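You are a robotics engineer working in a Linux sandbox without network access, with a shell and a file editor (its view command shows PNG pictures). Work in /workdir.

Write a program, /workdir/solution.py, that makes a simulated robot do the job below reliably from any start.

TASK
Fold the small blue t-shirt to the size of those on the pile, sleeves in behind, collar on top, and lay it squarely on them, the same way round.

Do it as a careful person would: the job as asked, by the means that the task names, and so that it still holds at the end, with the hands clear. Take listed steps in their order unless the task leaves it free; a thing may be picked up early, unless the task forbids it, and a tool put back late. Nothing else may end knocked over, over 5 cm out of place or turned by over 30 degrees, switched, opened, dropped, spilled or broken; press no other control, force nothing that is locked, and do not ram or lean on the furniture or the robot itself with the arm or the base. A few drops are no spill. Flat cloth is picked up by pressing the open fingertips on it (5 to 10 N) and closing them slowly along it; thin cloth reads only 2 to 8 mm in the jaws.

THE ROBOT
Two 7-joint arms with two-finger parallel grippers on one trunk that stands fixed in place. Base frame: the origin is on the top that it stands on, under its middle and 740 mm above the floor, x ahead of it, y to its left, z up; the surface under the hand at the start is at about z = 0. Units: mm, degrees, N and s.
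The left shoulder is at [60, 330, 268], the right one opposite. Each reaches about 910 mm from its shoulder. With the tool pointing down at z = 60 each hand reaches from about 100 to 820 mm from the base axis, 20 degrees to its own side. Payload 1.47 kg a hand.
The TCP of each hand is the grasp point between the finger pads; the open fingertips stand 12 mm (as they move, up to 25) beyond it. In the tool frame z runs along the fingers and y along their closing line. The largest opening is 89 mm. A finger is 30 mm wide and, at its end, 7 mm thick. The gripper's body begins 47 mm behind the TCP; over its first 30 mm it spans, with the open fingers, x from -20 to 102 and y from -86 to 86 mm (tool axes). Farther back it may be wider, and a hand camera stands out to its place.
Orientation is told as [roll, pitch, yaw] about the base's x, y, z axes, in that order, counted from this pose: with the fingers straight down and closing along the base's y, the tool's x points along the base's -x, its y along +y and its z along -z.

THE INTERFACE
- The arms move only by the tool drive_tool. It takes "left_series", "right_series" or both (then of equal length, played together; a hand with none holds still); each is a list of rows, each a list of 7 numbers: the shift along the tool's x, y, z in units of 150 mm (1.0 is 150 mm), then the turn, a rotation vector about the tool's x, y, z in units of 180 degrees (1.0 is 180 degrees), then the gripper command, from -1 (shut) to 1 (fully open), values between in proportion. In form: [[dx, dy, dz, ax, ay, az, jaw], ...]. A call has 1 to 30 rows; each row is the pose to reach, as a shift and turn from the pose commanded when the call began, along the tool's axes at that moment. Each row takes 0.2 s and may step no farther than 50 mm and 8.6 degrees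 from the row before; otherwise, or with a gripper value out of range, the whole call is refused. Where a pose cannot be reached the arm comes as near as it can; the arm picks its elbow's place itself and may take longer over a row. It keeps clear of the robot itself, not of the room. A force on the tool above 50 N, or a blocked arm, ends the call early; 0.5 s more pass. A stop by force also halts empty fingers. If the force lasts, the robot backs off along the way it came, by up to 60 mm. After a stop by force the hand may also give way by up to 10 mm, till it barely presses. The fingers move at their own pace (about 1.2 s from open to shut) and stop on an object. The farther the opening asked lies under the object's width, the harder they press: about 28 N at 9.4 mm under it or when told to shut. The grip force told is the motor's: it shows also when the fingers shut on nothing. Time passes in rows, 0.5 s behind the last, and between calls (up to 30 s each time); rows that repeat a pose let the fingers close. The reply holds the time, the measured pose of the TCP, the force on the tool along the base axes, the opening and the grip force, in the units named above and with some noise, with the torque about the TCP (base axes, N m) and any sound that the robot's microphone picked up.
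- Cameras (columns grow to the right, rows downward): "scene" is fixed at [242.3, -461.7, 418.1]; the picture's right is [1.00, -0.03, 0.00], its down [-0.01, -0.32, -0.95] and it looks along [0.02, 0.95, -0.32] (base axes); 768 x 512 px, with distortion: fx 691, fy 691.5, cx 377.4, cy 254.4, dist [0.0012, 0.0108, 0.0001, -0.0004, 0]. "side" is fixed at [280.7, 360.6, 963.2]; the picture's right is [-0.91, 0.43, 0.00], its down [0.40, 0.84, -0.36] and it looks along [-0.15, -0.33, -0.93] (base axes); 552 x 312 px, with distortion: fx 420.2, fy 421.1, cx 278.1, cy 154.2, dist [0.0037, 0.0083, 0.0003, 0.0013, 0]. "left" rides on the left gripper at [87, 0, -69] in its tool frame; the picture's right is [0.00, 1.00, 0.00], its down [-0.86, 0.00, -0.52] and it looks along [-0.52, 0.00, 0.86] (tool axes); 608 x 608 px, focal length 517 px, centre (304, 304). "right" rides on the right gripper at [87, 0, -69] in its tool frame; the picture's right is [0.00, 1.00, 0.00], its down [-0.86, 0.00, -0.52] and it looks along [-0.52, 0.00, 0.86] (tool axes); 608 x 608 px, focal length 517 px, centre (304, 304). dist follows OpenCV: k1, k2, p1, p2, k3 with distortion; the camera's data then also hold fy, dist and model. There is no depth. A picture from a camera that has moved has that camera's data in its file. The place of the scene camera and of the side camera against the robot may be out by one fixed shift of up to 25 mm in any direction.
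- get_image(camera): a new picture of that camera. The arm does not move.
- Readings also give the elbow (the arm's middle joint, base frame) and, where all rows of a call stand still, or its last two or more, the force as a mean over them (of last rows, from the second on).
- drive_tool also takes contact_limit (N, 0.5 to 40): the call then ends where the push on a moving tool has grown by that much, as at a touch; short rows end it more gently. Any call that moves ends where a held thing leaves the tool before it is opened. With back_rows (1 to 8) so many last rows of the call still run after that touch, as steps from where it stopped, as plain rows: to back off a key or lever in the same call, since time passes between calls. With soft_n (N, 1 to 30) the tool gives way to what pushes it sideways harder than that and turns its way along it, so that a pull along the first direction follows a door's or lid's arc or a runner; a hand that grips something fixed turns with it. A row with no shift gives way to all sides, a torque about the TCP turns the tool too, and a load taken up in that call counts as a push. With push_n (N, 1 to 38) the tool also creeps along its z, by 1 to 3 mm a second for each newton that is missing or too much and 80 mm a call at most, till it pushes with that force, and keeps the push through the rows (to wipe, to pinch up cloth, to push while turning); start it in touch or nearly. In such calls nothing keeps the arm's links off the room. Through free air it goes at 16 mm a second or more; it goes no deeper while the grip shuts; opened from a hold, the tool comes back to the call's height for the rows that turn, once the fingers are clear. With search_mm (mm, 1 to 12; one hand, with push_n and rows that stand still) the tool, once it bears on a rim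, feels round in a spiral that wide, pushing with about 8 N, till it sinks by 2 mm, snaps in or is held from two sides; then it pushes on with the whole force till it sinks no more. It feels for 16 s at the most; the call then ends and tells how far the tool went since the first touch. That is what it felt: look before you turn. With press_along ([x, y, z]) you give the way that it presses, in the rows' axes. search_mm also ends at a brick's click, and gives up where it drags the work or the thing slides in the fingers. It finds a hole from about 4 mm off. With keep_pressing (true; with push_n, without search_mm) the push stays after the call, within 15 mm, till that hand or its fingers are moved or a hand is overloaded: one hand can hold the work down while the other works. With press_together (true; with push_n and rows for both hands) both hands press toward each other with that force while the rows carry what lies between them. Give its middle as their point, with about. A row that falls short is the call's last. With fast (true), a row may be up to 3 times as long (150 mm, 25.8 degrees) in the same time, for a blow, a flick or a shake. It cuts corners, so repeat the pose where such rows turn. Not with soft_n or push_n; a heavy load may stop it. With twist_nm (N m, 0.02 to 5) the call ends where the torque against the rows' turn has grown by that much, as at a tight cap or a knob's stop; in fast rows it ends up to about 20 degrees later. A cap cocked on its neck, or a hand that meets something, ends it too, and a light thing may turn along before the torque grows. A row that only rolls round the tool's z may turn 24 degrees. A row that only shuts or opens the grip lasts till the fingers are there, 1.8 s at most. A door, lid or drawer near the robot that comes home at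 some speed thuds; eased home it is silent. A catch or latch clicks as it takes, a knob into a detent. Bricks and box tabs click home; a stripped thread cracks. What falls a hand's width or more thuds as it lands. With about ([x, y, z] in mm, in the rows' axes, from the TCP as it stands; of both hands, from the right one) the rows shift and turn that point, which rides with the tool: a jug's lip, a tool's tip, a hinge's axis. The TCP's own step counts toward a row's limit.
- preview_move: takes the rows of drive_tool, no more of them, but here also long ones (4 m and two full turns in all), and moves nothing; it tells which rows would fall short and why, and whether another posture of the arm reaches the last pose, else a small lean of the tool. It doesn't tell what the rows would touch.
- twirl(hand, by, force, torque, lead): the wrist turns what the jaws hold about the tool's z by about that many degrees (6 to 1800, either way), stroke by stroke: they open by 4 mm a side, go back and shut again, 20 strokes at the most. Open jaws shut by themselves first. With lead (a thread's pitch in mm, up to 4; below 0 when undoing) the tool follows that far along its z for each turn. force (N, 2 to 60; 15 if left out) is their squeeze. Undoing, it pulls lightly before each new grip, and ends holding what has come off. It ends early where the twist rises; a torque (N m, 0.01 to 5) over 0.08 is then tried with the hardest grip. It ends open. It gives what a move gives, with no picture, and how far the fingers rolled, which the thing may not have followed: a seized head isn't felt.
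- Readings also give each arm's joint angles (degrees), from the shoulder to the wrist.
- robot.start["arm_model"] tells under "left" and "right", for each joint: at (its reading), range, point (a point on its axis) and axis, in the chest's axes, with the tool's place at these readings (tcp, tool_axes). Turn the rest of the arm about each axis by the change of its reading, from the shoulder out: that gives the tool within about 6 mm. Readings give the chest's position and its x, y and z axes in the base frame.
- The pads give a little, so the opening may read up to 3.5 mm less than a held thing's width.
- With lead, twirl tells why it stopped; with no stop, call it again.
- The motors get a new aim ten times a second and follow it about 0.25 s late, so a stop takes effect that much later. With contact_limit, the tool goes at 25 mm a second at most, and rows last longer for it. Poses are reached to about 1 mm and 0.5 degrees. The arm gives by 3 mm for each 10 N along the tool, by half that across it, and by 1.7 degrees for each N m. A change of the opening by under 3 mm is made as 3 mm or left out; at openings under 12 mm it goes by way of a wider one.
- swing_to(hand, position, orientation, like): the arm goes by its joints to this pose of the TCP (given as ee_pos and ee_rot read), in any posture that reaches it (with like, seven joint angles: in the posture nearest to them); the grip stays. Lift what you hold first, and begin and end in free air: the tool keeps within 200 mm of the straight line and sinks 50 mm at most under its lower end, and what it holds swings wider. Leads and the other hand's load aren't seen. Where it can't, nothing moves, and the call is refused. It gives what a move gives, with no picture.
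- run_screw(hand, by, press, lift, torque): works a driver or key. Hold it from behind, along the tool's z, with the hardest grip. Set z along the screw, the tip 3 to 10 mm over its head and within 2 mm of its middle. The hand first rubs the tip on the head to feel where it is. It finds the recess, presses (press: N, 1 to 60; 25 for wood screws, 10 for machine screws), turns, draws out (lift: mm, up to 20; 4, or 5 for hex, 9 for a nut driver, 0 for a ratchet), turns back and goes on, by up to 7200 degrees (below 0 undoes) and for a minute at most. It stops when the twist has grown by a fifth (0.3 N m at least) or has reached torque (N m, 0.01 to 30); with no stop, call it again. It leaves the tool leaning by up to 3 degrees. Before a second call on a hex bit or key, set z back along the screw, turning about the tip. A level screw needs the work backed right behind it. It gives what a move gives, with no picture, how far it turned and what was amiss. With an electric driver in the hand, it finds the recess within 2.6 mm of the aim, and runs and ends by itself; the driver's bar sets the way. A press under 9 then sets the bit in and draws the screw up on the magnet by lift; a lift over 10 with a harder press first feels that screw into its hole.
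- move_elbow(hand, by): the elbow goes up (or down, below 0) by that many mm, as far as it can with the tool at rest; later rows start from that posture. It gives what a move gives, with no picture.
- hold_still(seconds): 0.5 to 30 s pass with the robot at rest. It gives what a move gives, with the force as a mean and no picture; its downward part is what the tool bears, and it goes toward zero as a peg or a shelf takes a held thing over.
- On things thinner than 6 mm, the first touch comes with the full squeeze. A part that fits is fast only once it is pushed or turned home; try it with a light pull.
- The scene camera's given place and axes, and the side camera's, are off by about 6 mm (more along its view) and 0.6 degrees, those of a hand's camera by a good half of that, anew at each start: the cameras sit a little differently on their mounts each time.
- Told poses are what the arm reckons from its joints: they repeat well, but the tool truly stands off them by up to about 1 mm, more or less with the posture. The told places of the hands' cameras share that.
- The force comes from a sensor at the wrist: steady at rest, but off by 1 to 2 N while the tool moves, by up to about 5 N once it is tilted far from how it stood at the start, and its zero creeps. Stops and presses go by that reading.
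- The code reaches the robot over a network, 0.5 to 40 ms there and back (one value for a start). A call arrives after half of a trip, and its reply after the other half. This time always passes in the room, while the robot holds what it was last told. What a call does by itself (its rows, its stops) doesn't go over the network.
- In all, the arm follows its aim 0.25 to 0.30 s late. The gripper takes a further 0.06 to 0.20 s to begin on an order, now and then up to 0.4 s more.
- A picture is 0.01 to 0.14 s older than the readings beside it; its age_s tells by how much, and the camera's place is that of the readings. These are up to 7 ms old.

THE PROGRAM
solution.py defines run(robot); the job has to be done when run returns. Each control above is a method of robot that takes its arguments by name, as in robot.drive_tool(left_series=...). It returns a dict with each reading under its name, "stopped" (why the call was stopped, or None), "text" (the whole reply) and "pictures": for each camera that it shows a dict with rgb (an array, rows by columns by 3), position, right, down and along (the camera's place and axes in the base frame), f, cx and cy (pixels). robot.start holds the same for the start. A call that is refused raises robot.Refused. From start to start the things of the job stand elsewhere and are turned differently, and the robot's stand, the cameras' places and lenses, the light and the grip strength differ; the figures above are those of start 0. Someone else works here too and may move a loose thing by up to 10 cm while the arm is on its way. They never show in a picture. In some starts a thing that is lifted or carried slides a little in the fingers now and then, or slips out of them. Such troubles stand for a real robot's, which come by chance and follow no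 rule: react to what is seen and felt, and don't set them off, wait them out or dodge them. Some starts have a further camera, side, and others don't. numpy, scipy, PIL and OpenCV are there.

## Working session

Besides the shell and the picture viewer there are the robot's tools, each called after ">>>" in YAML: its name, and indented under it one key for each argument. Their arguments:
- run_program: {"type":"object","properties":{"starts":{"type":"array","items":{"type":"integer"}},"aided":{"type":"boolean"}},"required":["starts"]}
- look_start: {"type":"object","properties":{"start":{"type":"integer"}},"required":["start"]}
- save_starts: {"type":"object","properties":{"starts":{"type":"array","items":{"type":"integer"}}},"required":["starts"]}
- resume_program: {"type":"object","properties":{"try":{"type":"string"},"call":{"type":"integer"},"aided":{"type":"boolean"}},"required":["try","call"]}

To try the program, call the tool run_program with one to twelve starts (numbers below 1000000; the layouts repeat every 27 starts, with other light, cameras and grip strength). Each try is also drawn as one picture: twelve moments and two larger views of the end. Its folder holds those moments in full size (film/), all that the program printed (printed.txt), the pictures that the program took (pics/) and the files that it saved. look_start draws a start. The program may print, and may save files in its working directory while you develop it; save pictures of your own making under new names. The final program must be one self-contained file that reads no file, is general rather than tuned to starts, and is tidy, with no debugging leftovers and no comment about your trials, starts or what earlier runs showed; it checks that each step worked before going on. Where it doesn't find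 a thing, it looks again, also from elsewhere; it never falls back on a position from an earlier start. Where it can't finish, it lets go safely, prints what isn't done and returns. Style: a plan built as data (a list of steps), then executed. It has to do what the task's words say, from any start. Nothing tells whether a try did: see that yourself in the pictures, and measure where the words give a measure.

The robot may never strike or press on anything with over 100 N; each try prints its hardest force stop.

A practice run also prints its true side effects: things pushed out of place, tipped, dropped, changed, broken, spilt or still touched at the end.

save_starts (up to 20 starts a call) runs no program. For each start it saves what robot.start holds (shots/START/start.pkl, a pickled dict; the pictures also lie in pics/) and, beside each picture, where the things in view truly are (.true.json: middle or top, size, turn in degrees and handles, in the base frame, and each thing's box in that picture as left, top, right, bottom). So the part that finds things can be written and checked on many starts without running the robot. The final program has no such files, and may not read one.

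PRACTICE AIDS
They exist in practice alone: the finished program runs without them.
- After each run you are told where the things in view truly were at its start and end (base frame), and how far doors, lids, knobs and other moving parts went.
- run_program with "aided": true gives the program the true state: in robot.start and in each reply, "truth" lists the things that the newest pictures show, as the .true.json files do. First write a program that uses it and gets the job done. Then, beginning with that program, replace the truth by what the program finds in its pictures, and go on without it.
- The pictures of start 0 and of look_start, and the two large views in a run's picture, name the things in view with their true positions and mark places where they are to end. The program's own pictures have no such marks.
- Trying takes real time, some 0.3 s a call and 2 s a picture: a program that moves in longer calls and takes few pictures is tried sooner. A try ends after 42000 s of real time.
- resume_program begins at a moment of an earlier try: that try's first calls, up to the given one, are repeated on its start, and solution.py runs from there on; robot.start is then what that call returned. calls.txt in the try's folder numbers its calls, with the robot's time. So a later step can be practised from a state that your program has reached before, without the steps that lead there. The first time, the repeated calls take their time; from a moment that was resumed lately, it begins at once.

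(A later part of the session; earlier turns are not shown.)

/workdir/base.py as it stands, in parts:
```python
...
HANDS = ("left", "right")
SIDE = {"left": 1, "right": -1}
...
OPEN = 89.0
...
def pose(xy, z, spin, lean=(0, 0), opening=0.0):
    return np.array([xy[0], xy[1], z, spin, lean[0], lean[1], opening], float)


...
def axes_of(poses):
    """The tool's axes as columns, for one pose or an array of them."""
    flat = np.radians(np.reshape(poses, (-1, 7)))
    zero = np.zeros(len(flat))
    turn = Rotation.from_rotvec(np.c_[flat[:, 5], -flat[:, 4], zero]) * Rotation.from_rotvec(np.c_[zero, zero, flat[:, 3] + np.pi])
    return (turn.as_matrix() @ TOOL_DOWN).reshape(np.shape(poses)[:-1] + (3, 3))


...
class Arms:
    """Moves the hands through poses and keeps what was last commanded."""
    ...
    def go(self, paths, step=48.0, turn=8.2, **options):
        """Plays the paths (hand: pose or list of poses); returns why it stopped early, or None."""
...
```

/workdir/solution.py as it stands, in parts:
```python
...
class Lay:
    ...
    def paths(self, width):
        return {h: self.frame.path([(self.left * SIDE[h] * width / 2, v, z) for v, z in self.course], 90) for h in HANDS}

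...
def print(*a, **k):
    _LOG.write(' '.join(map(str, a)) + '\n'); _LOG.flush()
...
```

View /workdir/tmp/s.png

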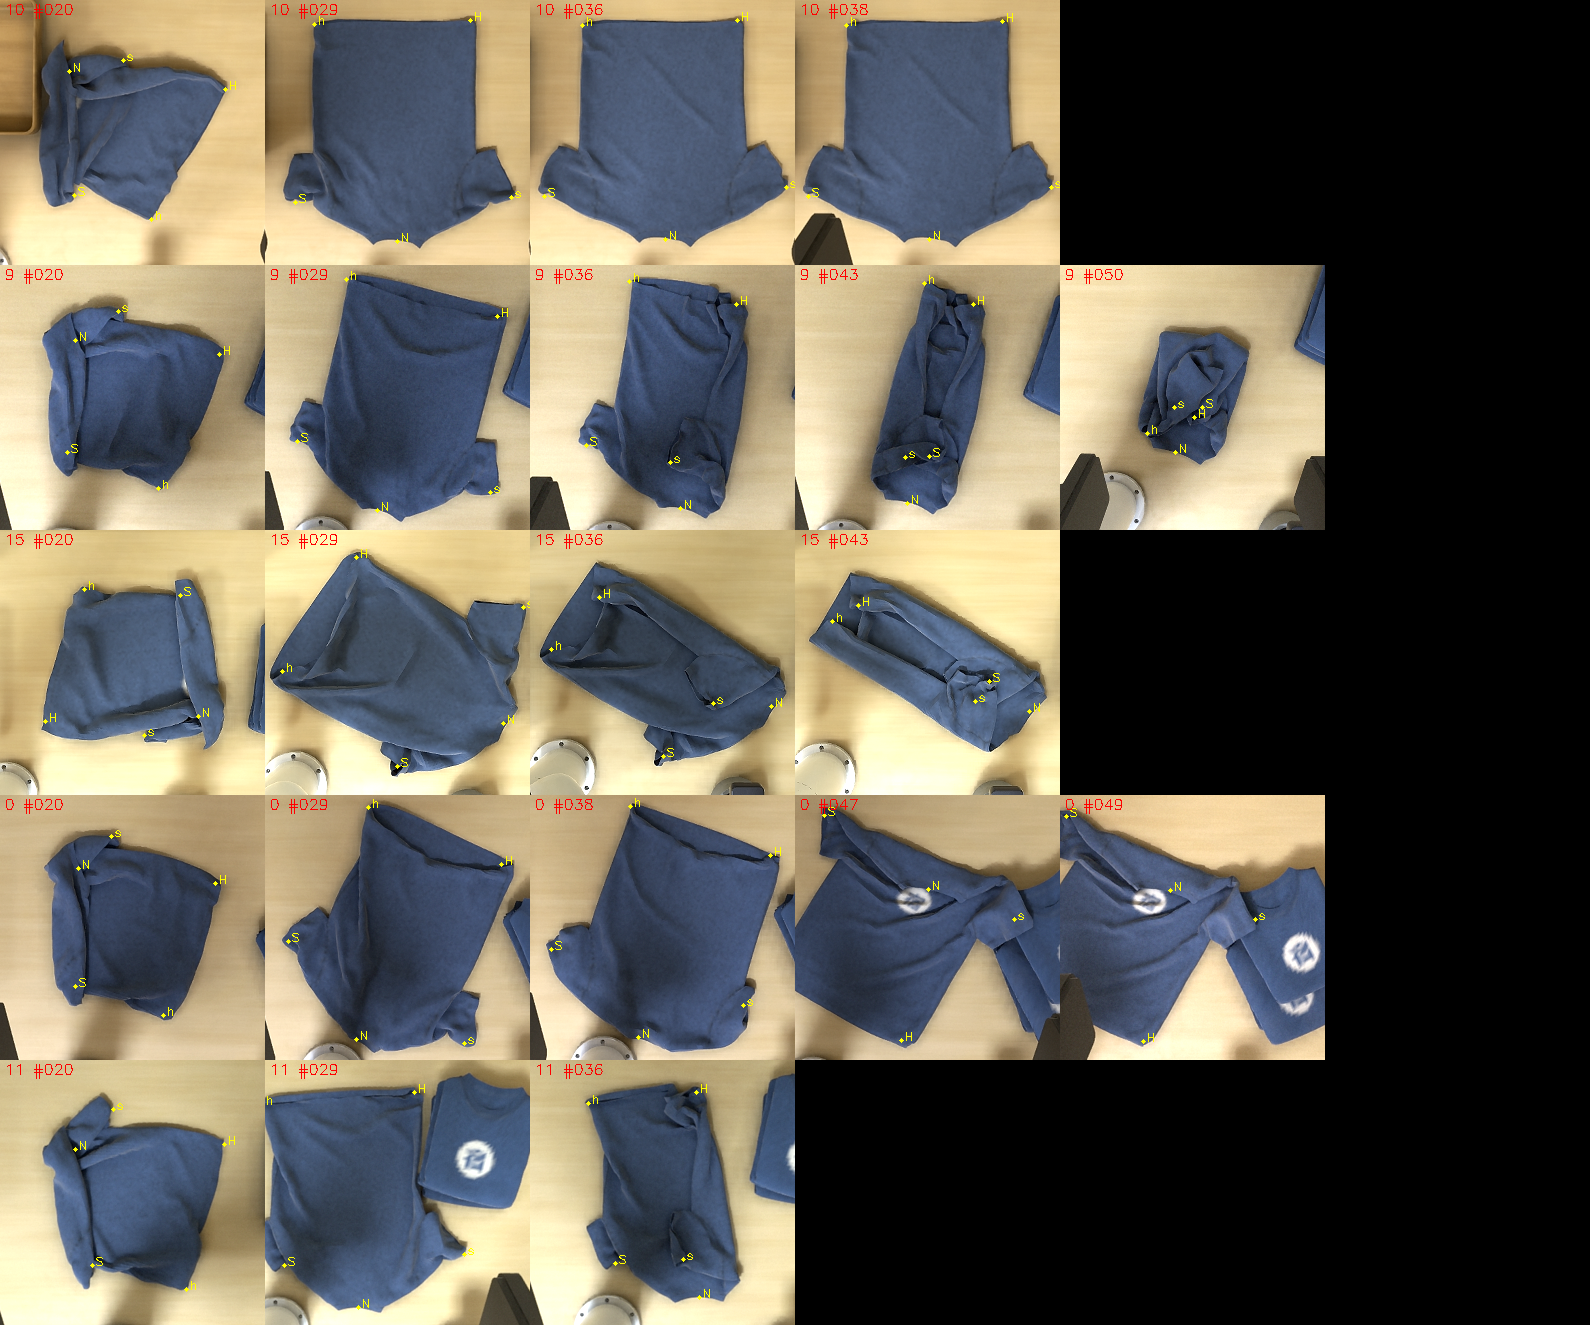

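```bash
cd /workdir && grep -B1 -A3 "^#2[67] " runs/012_start11/log.txt | cut -c1-230 | head -8; for s in 21 10 11; do echo == $s; grep -B9 -A1 "would meet" runs/012_start$s/log.txt | grep -v "^FRAME\|^STEP\|^SIDE\| pic " | sed 's/T \[.*q \[/q [/; s/ F\[[^]]*\]//g' | cut -c1-220; done; echo == 12; grep -B5 -A1 "would meet" runs/012_start12/log.txt | sed 's/T \[.*q \[/q [/; s/ F\[[^]]*\]//g' | cut -c1-200; cat kin.py | head -40; grep -l preview e*.py air.py
```

```text
LAY 0 270 4.432056025980145
#26 [1221s t=66.2] put_down n=20 l:[475 339 33.6] [-0 0 95] F[-0.2, -1.0, 0.8] o3.6 g27.8 r:[498 82 39.1] [3 27 95] F[0.4, 1.4, 1.8] o3.6 g28.2
      T [469 362 9] [498 62 29] [203 -28 8] [182 319 7] [101 176 2] 0.77 37.0 q [28 13 -28 140 13 29 -96] [41 58 16 60 -30 86 146]
#27 [1282s t=68.9] put_down n=7 l:[512 342 143.1] [-0 0 95] F[0.1, -0.2, 0.0] o29.7 g0.0 r:[538 76 148.4] [10 8 96] F[-0.3, 0.0, 0.8] o29.7 g0.1
      T [491 364 12] [513 69 12] [203 -28 8] [182 319 7] [100 176 2] 0.81 34.0 q [28 3 -30 129 2 48 -88] [28 52 25 54 -19 91 134]
#28 [1291s t=71.5] travel n=6 l:[283 190 576.2] [0 31 180] F[-0.2, 0.6, 0.4] o88.8 g0.0 r:[311 -329 480.1] [0 -0 180] F[-0.1, 0.0, 0.2] o88.8 g0.1
      T [491 364 12] [513 69 12] [203 -28 8] [182 319 7] [100 176 2] 0.81 34.0 q [10 -47 15 103 -1 94 23] [-1 -34 1 104 0 110 -0]
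== 21
      q [-16 35 57 100 -33 63 54] [99 8 -37 123 6 51 -125]
#42 [2192s t=94.0] travel n=9 l:[341 61 573.4] [0 31 180] o88.8 g0.1 r:[308 -332 479.9] [-0 0 180] o88.8 g0.0
      q [-21 -38 41 88 14 91 24] [44 -40 -21 104 -14 113 22]
FIT 22 {'left': [[559, 197, 24, 1, 0, 0, 0], [562, 75, 38, 1, 0, 0, 30]], 'right': [[289, 258, 24, 181, 0, 0, 0], [285, 2, 40, 181, 0, 0, 30]]}
#44 [2199s t=95.7] travel n=15 l:[341 60 573.4] [0 31 180] o88.8 g0.1 r:[297 -16 295.0] [-0 -0 -83] o62.4 g0.1
    NOTE right hand out of reach, approached as far as the arm can: row 5 (row 5: the arm would meet the other arm; short by 14.0 mm and 4.0 degrees)
      q [-21 -38 41 88 14 91 24] [79 -18 -23 122 -7 75 -38]
== 10
#37 [1586s t=78.8] travel n=2 l:[309 329 480.9] [-0 -0 -180] o88.3 g0.1 r:[295 -167 575.0] [-0 31 180] o88.7 g0.0
      q [-23 -36 12 104 7 111 -10] [12 -44 17 102 -2 92 26]
FIT 22 {'left': [[307, -267, 24, -180, 0, 0, 0], [305, -4, 40, -180, 0, 0, 30]], 'right': [[584, -194, 24, 0, 0, 0, 0], [584, -70, 38, 0, 0, 0, 30]]}
#39 [1601s t=82.6] travel n=15 l:[307 -267 132.3] [0 -0 0] o42.5 g0.1 r:[368 -175 460.5] [0 23 180] o72.8 g0.0
    NOTE right hand out of reach, approached as far as the arm can: row 11 (row 11: the arm would meet the other arm; short by 40.0 mm and 2.0 degrees)
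      q [38 49 46 74 -36 71 -94] [12 -39 14 119 -1 78 24]
== 11
      q [49 6 -31 125 4 50 -68] [68 24 6 100 -3 57 -110]
#35 [1844s t=91.8] travel n=9 l:[282 190 574.6] [0 31 -180] o88.8 g0.0 r:[308 -328 479.9] [0 0 -180] o88.8 g0.1
      q [33 -44 8 103 -14 96 36] [26 -36 -12 105 -8 111 13]
FIT 3 {'left': [[486, 362, 24, 7, 0, 0, 0], [502, 226, 38, 7, 0, 0, 30]], 'right': [[207, 350, 26, 187, -7, -1, 0], [242, 138, 40, 187, 0, 0, 30]]}
#37 [1856s t=95.1] travel n=15 l:[282 190 574.3] [0 31 180] o88.8 g0.1 r:[222 264 177.2] [-3 6 -17] o46.8 g0.1
    NOTE right hand out of reach, approached as far as the arm can: row 8 (row 8: the arm would meet the other arm; short by 12.0 mm and 3.0 degrees)
      q [33 -44 8 103 -14 96 36] [64 34 12 78 -1 71 -88]
== 12
#17 [891s t=36.9] put_down n=17 l:[502 196 46.8] [0 0 165] o3.9 g27.8 r:[250 266 46.1] [-0 -0 165] o5.1 g28.6
      q [-5 17 22 130 -11 34 10] [-72 -55 130 85 46 61 63]
#18 [968s t=40.2] put_down n=5 l:[510 232 157.1] [0 0 165] o30.0 g0.0 r:[260 301 155.2] [-0 -0 165] o30.0 g0.1
      q [-6 3 19 126 -1 51 -2] [-79 -54 128 66 40 78 69]
#19 [977s t=43.3] travel n=13 l:[306 122 575.9] [0 31 -180] o88.5 g0.1 r:[278 62 276.5] [-0 -0 171] o59.1 g0.1
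    NOTE right hand out of reach, approached as far as the arm can: row 9 (row 9: the arm would meet the other arm; short by 87.0 mm and 2.0 degrees)
      q [-2 -42 26 97 6 92 24] [-72 8 136 115 -6 70 75]
class Kin:
    def __init__(s, model, chest):
        s.at = np.array(model['at'], float); s.lim = np.array(model['range'], float)
        s.pt = np.array(model['point'], float) + chest
        s.ax = np.array(model['axis'], float); s.ax /= np.linalg.norm(s.ax, axis=1)[:, None]
        s.tcp = np.array(model['tcp'], float) + chest
        s.R = np.array(model['tool_axes'], float).T
        s.K = np.array([[[0, -a[2], a[1]], [a[2], 0, -a[0]], [-a[1], a[0], 0]] for a in s.ax]); s.K2 = s.K @ s.K
    def fk(s, q):
        a = np.radians(q - s.at)
        Rs = np.eye(3) + np.sin(a)[:, None, None] * s.K + (1 - np.cos(a))[:, None, None] * s.K2
        R = np.eye(3); t = np.zeros(3); pts = np.empty((7, 3)); axs = np.empty((7, 3))
        for i in range(7):
            pts[i] = R @ s.pt[i] + t; axs[i] = R @ s.ax[i]
            R = R @ Rs[i]; t = pts[i] - R @ s.pt[i]
        return R @ s.tcp + t, R @ s.R, pts, axs
    def ik(s, p, R, q, n=40, rest=0.0):
        q = np.array(q, float)
        for _ in range(n):
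            p0, Rc, pts, axs = s.fk(q)
            e = np.r_[p - p0, 250 * cv2.Rodrigues(R @ Rc.T)[0].ravel()]
            err = np.linalg.norm(e)
            if err < 0.3 and not rest: break
            J = np.vstack([np.cross(axs, p0 - pts).T, 250 * axs.T])
            Ji = J.T @ np.linalg.inv(J @ J.T + 200 * np.eye(6))
            dq = Ji @ e
            if rest:
                u = (q - s.lim.mean(1)) / (s.lim[:, 1] - s.lim[:, 0]) * 2
                d = -rest * (u ** 5 + np.array([0, 0, 1, 0, 0, 0, 0]) * u)
                dq += d - Ji @ (J @ d)
            dq *= min(1, 0.35 / (np.abs(dq).max() + 1e-9))
            q = np.clip(q + np.degrees(dq), s.lim[:, 0] + 2, s.lim[:, 1] - 2)
        return q, err
def side_ori(heading, tilt, flip=False):
    """fingers tilted from straight down toward heading; camera under the hand, or above with flip"""
    return ori(0, -tilt, heading) @ (np.diag([-1.0, -1, 1]) if flip else np.eye(3))
```

```bash
cd /workdir && cat > e7.py <<'E'


def run(robot):
    a = Arms(robot)
    P = {hand: pose((310, 330 * SIDE[hand]), 480, 0, opening=OPEN) for hand in HANDS}
    def show(t):
        print(t, a.reply['time_s'], *[np.round(a.reply[h + k]).astype(int).tolist() for h in HANDS for k in ('_joint angles', '_elbow')], a.reply['stopped'])
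    def series(paths):
        out = {}
        for hand, poses in paths.items():
            origin, frame = a.at[hand][:3], axes_of(a.at[hand])
            out[hand + "_series"] = [[*map(float, (p[:3] - origin) @ frame / 150), *map(float, Rotation.from_matrix(frame.T @ axes_of(p)).as_rotvec() / np.pi), 0.0] for p in poses]
        return out
    a.go(P, step=100, turn=22, fast=True); show('park')
    for goal in ({'left': [pose((400, 70), 200, 90), pose((300, 70), 200, 90)], 'right': [pose((400, -70), 200, -90), pose((300, -70), 200, -90)]},
                 {'left': [pose((400, 70), 200, 0), pose((400, -100), 200, 0)], 'right': [pose((400, -70), 200, 0), pose((400, -70), 200, 0)]},
                 {'left': [pose((400, 70), 200, 0), pose((900, -100), 200, 0)]}):
        r = robot.preview_move(**series(goal)); print({k: v for k, v in r.items() if k not in ('truth', 'pictures')})
    a.go({'left': pose((500, 150), 150, 0), 'right': pose((230, 130), 150, 170)}, step=100, turn=22, fast=True); show('cross')
    a.go(P, step=100, turn=22, fast=True); show('park')
    a.reply = robot.move_elbow(hand='right', by=100); show('elbow'); print(a.reply['text'][:300])
    a.go({'left': pose((250, -200), 150, -170), 'right': pose((520, -230), 150, 0)}, step=100, turn=22, fast=True); show('cross')
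    a.go(P, step=100, turn=22, fast=True); show('park')
    a.reply = robot.swing_to(hand='left', position=[310, 330, 480], orientation=[0, 0, 180], like=[0, -35, 0, 105, 0, 110, 0]); show('swing'); print(a.reply['text'][:300])
    a.go({'left': pose((400, 200), 150, 0), 'right': pose((400, -200), 150, 0)}, step=100, turn=22, fast=True); show('side')
E
cp solution.py tmp/sol_012.py; cat base.py e7.py > solution.py
```

```text
(no output)
```

>>> run_program:
  starts: [12]

```text
start 12: the program ran to its end; ended at 18 s after 11 calls; force stops 0; side effects: none; picture: runs/013_start12/film.png
truly, at the start (base frame, mm): small blue t-shirt middle [313.0, -3.0, 26.0], its own corners (two of the hem, then the upper outer ends) [[331.0, -7.0, 1.0], [289.0, 45.0, 1.0], [262.0, 77.0, 5.0], [389.0, -65.0, 1.0]], the middle of its top edge [295.0, 111.0, 1.0], 24% lying open; folded blue t-shirt middle [290.0, -360.0, 52.0], turned -77.0 degrees; folded blue t-shirt middle [296.0, -350.0, 31.0], turned -76.0 degrees; folded blue t-shirt middle [292.0, -356.0, 10.0], turned -79.0 degrees; clothes basket middle [404.0, 460.0, 25.0], turned -90.0 degrees
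truly, at the end (base frame, mm): small blue t-shirt middle [313.0, -3.0, 26.0], its own corners (two of the hem, then the upper outer ends) [[331.0, -7.0, 1.0], [289.0, 45.0, 1.0], [262.0, 77.0, 5.0], [389.0, -65.0, 1.0]], the middle of its top edge [295.0, 111.0, 1.0], 24% lying open; folded blue t-shirt middle [290.0, -360.0, 52.0], turned -77.0 degrees; folded blue t-shirt middle [296.0, -350.0, 31.0], turned -76.0 degrees; folded blue t-shirt middle [292.0, -356.0, 10.0], turned -79.0 degrees; clothes basket middle [404.0, 460.0, 25.0], turned -90.0 degrees; washing powder box middle [649.0, 470.0, 65.0], turned -85.0 degrees
park 2.4 [9, -35, -4, 105, -3, 110, 5] [-62, 353, 538] [8, -35, -4, 105, -2, 110, 4] [-63, -351, 538] None
{'stopped': None, 'text': 'every row is in reach', 'every row is in reach': ''}
{'stopped': None, 'text': 'left hand would fall short: row 2 (row 2: the arm would meet the other arm; short by 112.0 mm and 0.0 degrees; another posture of the arm reaches the last pose)', 'left hand would fall short': 'row 2 (row 2: the arm would meet the other arm; short by 112.0 mm and 0.0 degrees; another posture of the arm reaches the last pose)'}
{'stopped': None, 'text': 'left hand would fall short: row 2 (row 2: the arm is stretched; short by 247.0 mm and 0.0 degrees; no clear posture reaches the last pose from here)', 'left hand would fall short': 'row 2 (row 2: the arm is stretched; short by 247.0 mm and 0.0 degrees; no clear posture reaches the last pose from here)'}
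cross 5.4 [14, 6, 9, 123, -1, 51, 23] [140, 302, 553] [54, 9, 16, 120, -3, 51, -98] [105, -243, 549] None
park 8.4 [9, -35, -4, 105, -3, 110, 4] [-63, 353, 538] [9, -35, -4, 105, -3, 110, 4] [-62, -353, 539] None
elbow 9.3 [9, -35, -4, 105, -3, 110, 4] [-63, 353, 538] [9, -35, -4, 105, -3, 110, 4] [-62, -353, 539] None
time_s: 9.3
left_ee_pos: [309.4, 329.8, 479.9]
left_ee_rot: [-0.2, 0.1, 179.9]
left_ft_force: [-0.1, 0.0, 0.1]
left_torque: [-0.01, -0.01, 0.0]
left_opening: 88.8
left_gripper_force: 0.0
left_joint angles: [8.7, -34.9, -4.4, 105.1, -2.9, 109.6, 4.1]
left_elbow: [-63.2, 352.9, 538.0]
right_ee_pos: [3
cross 12.3 [52, 23, 21, 101, -10, 57, -93] [144, 192, 518] [11, 6, 1, 124, 0, 51, 12] [139, -313, 554] None
park 15.5 [9, -35, -4, 105, -3, 110, 4] [-62, 353, 539] [9, -35, -5, 105, -3, 109, 4] [-62, -353, 538] None
swing 16.4 [0, -34, 0, 105, 0, 110, 0] [-63, 331, 539] [9, -35, -5, 105, -3, 109, 4] [-62, -353, 538] None
time_s: 16.4
left_ee_pos: [310.2, 329.3, 480.2]
left_ee_rot: [0.0, 0.1, -179.8]
left_ft_force: [-0.2, 0.0, 0.0]
left_torque: [0.0, -0.03, 0.0]
left_opening: 88.5
left_gripper_force: 0.0
left_joint angles: [0.3, -34.5, -0.1, 105.0, 0.0, 109.5, 0.4]
left_elbow: [-63.0, 330.9, 538.8]
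right_ee_pos: [310
side 17.8 [4, -14, 17, 145, 5, 49, 17] [34, 317, 564] [12, -14, 9, 145, 3, 49, 19] [39, -326, 565] None
```

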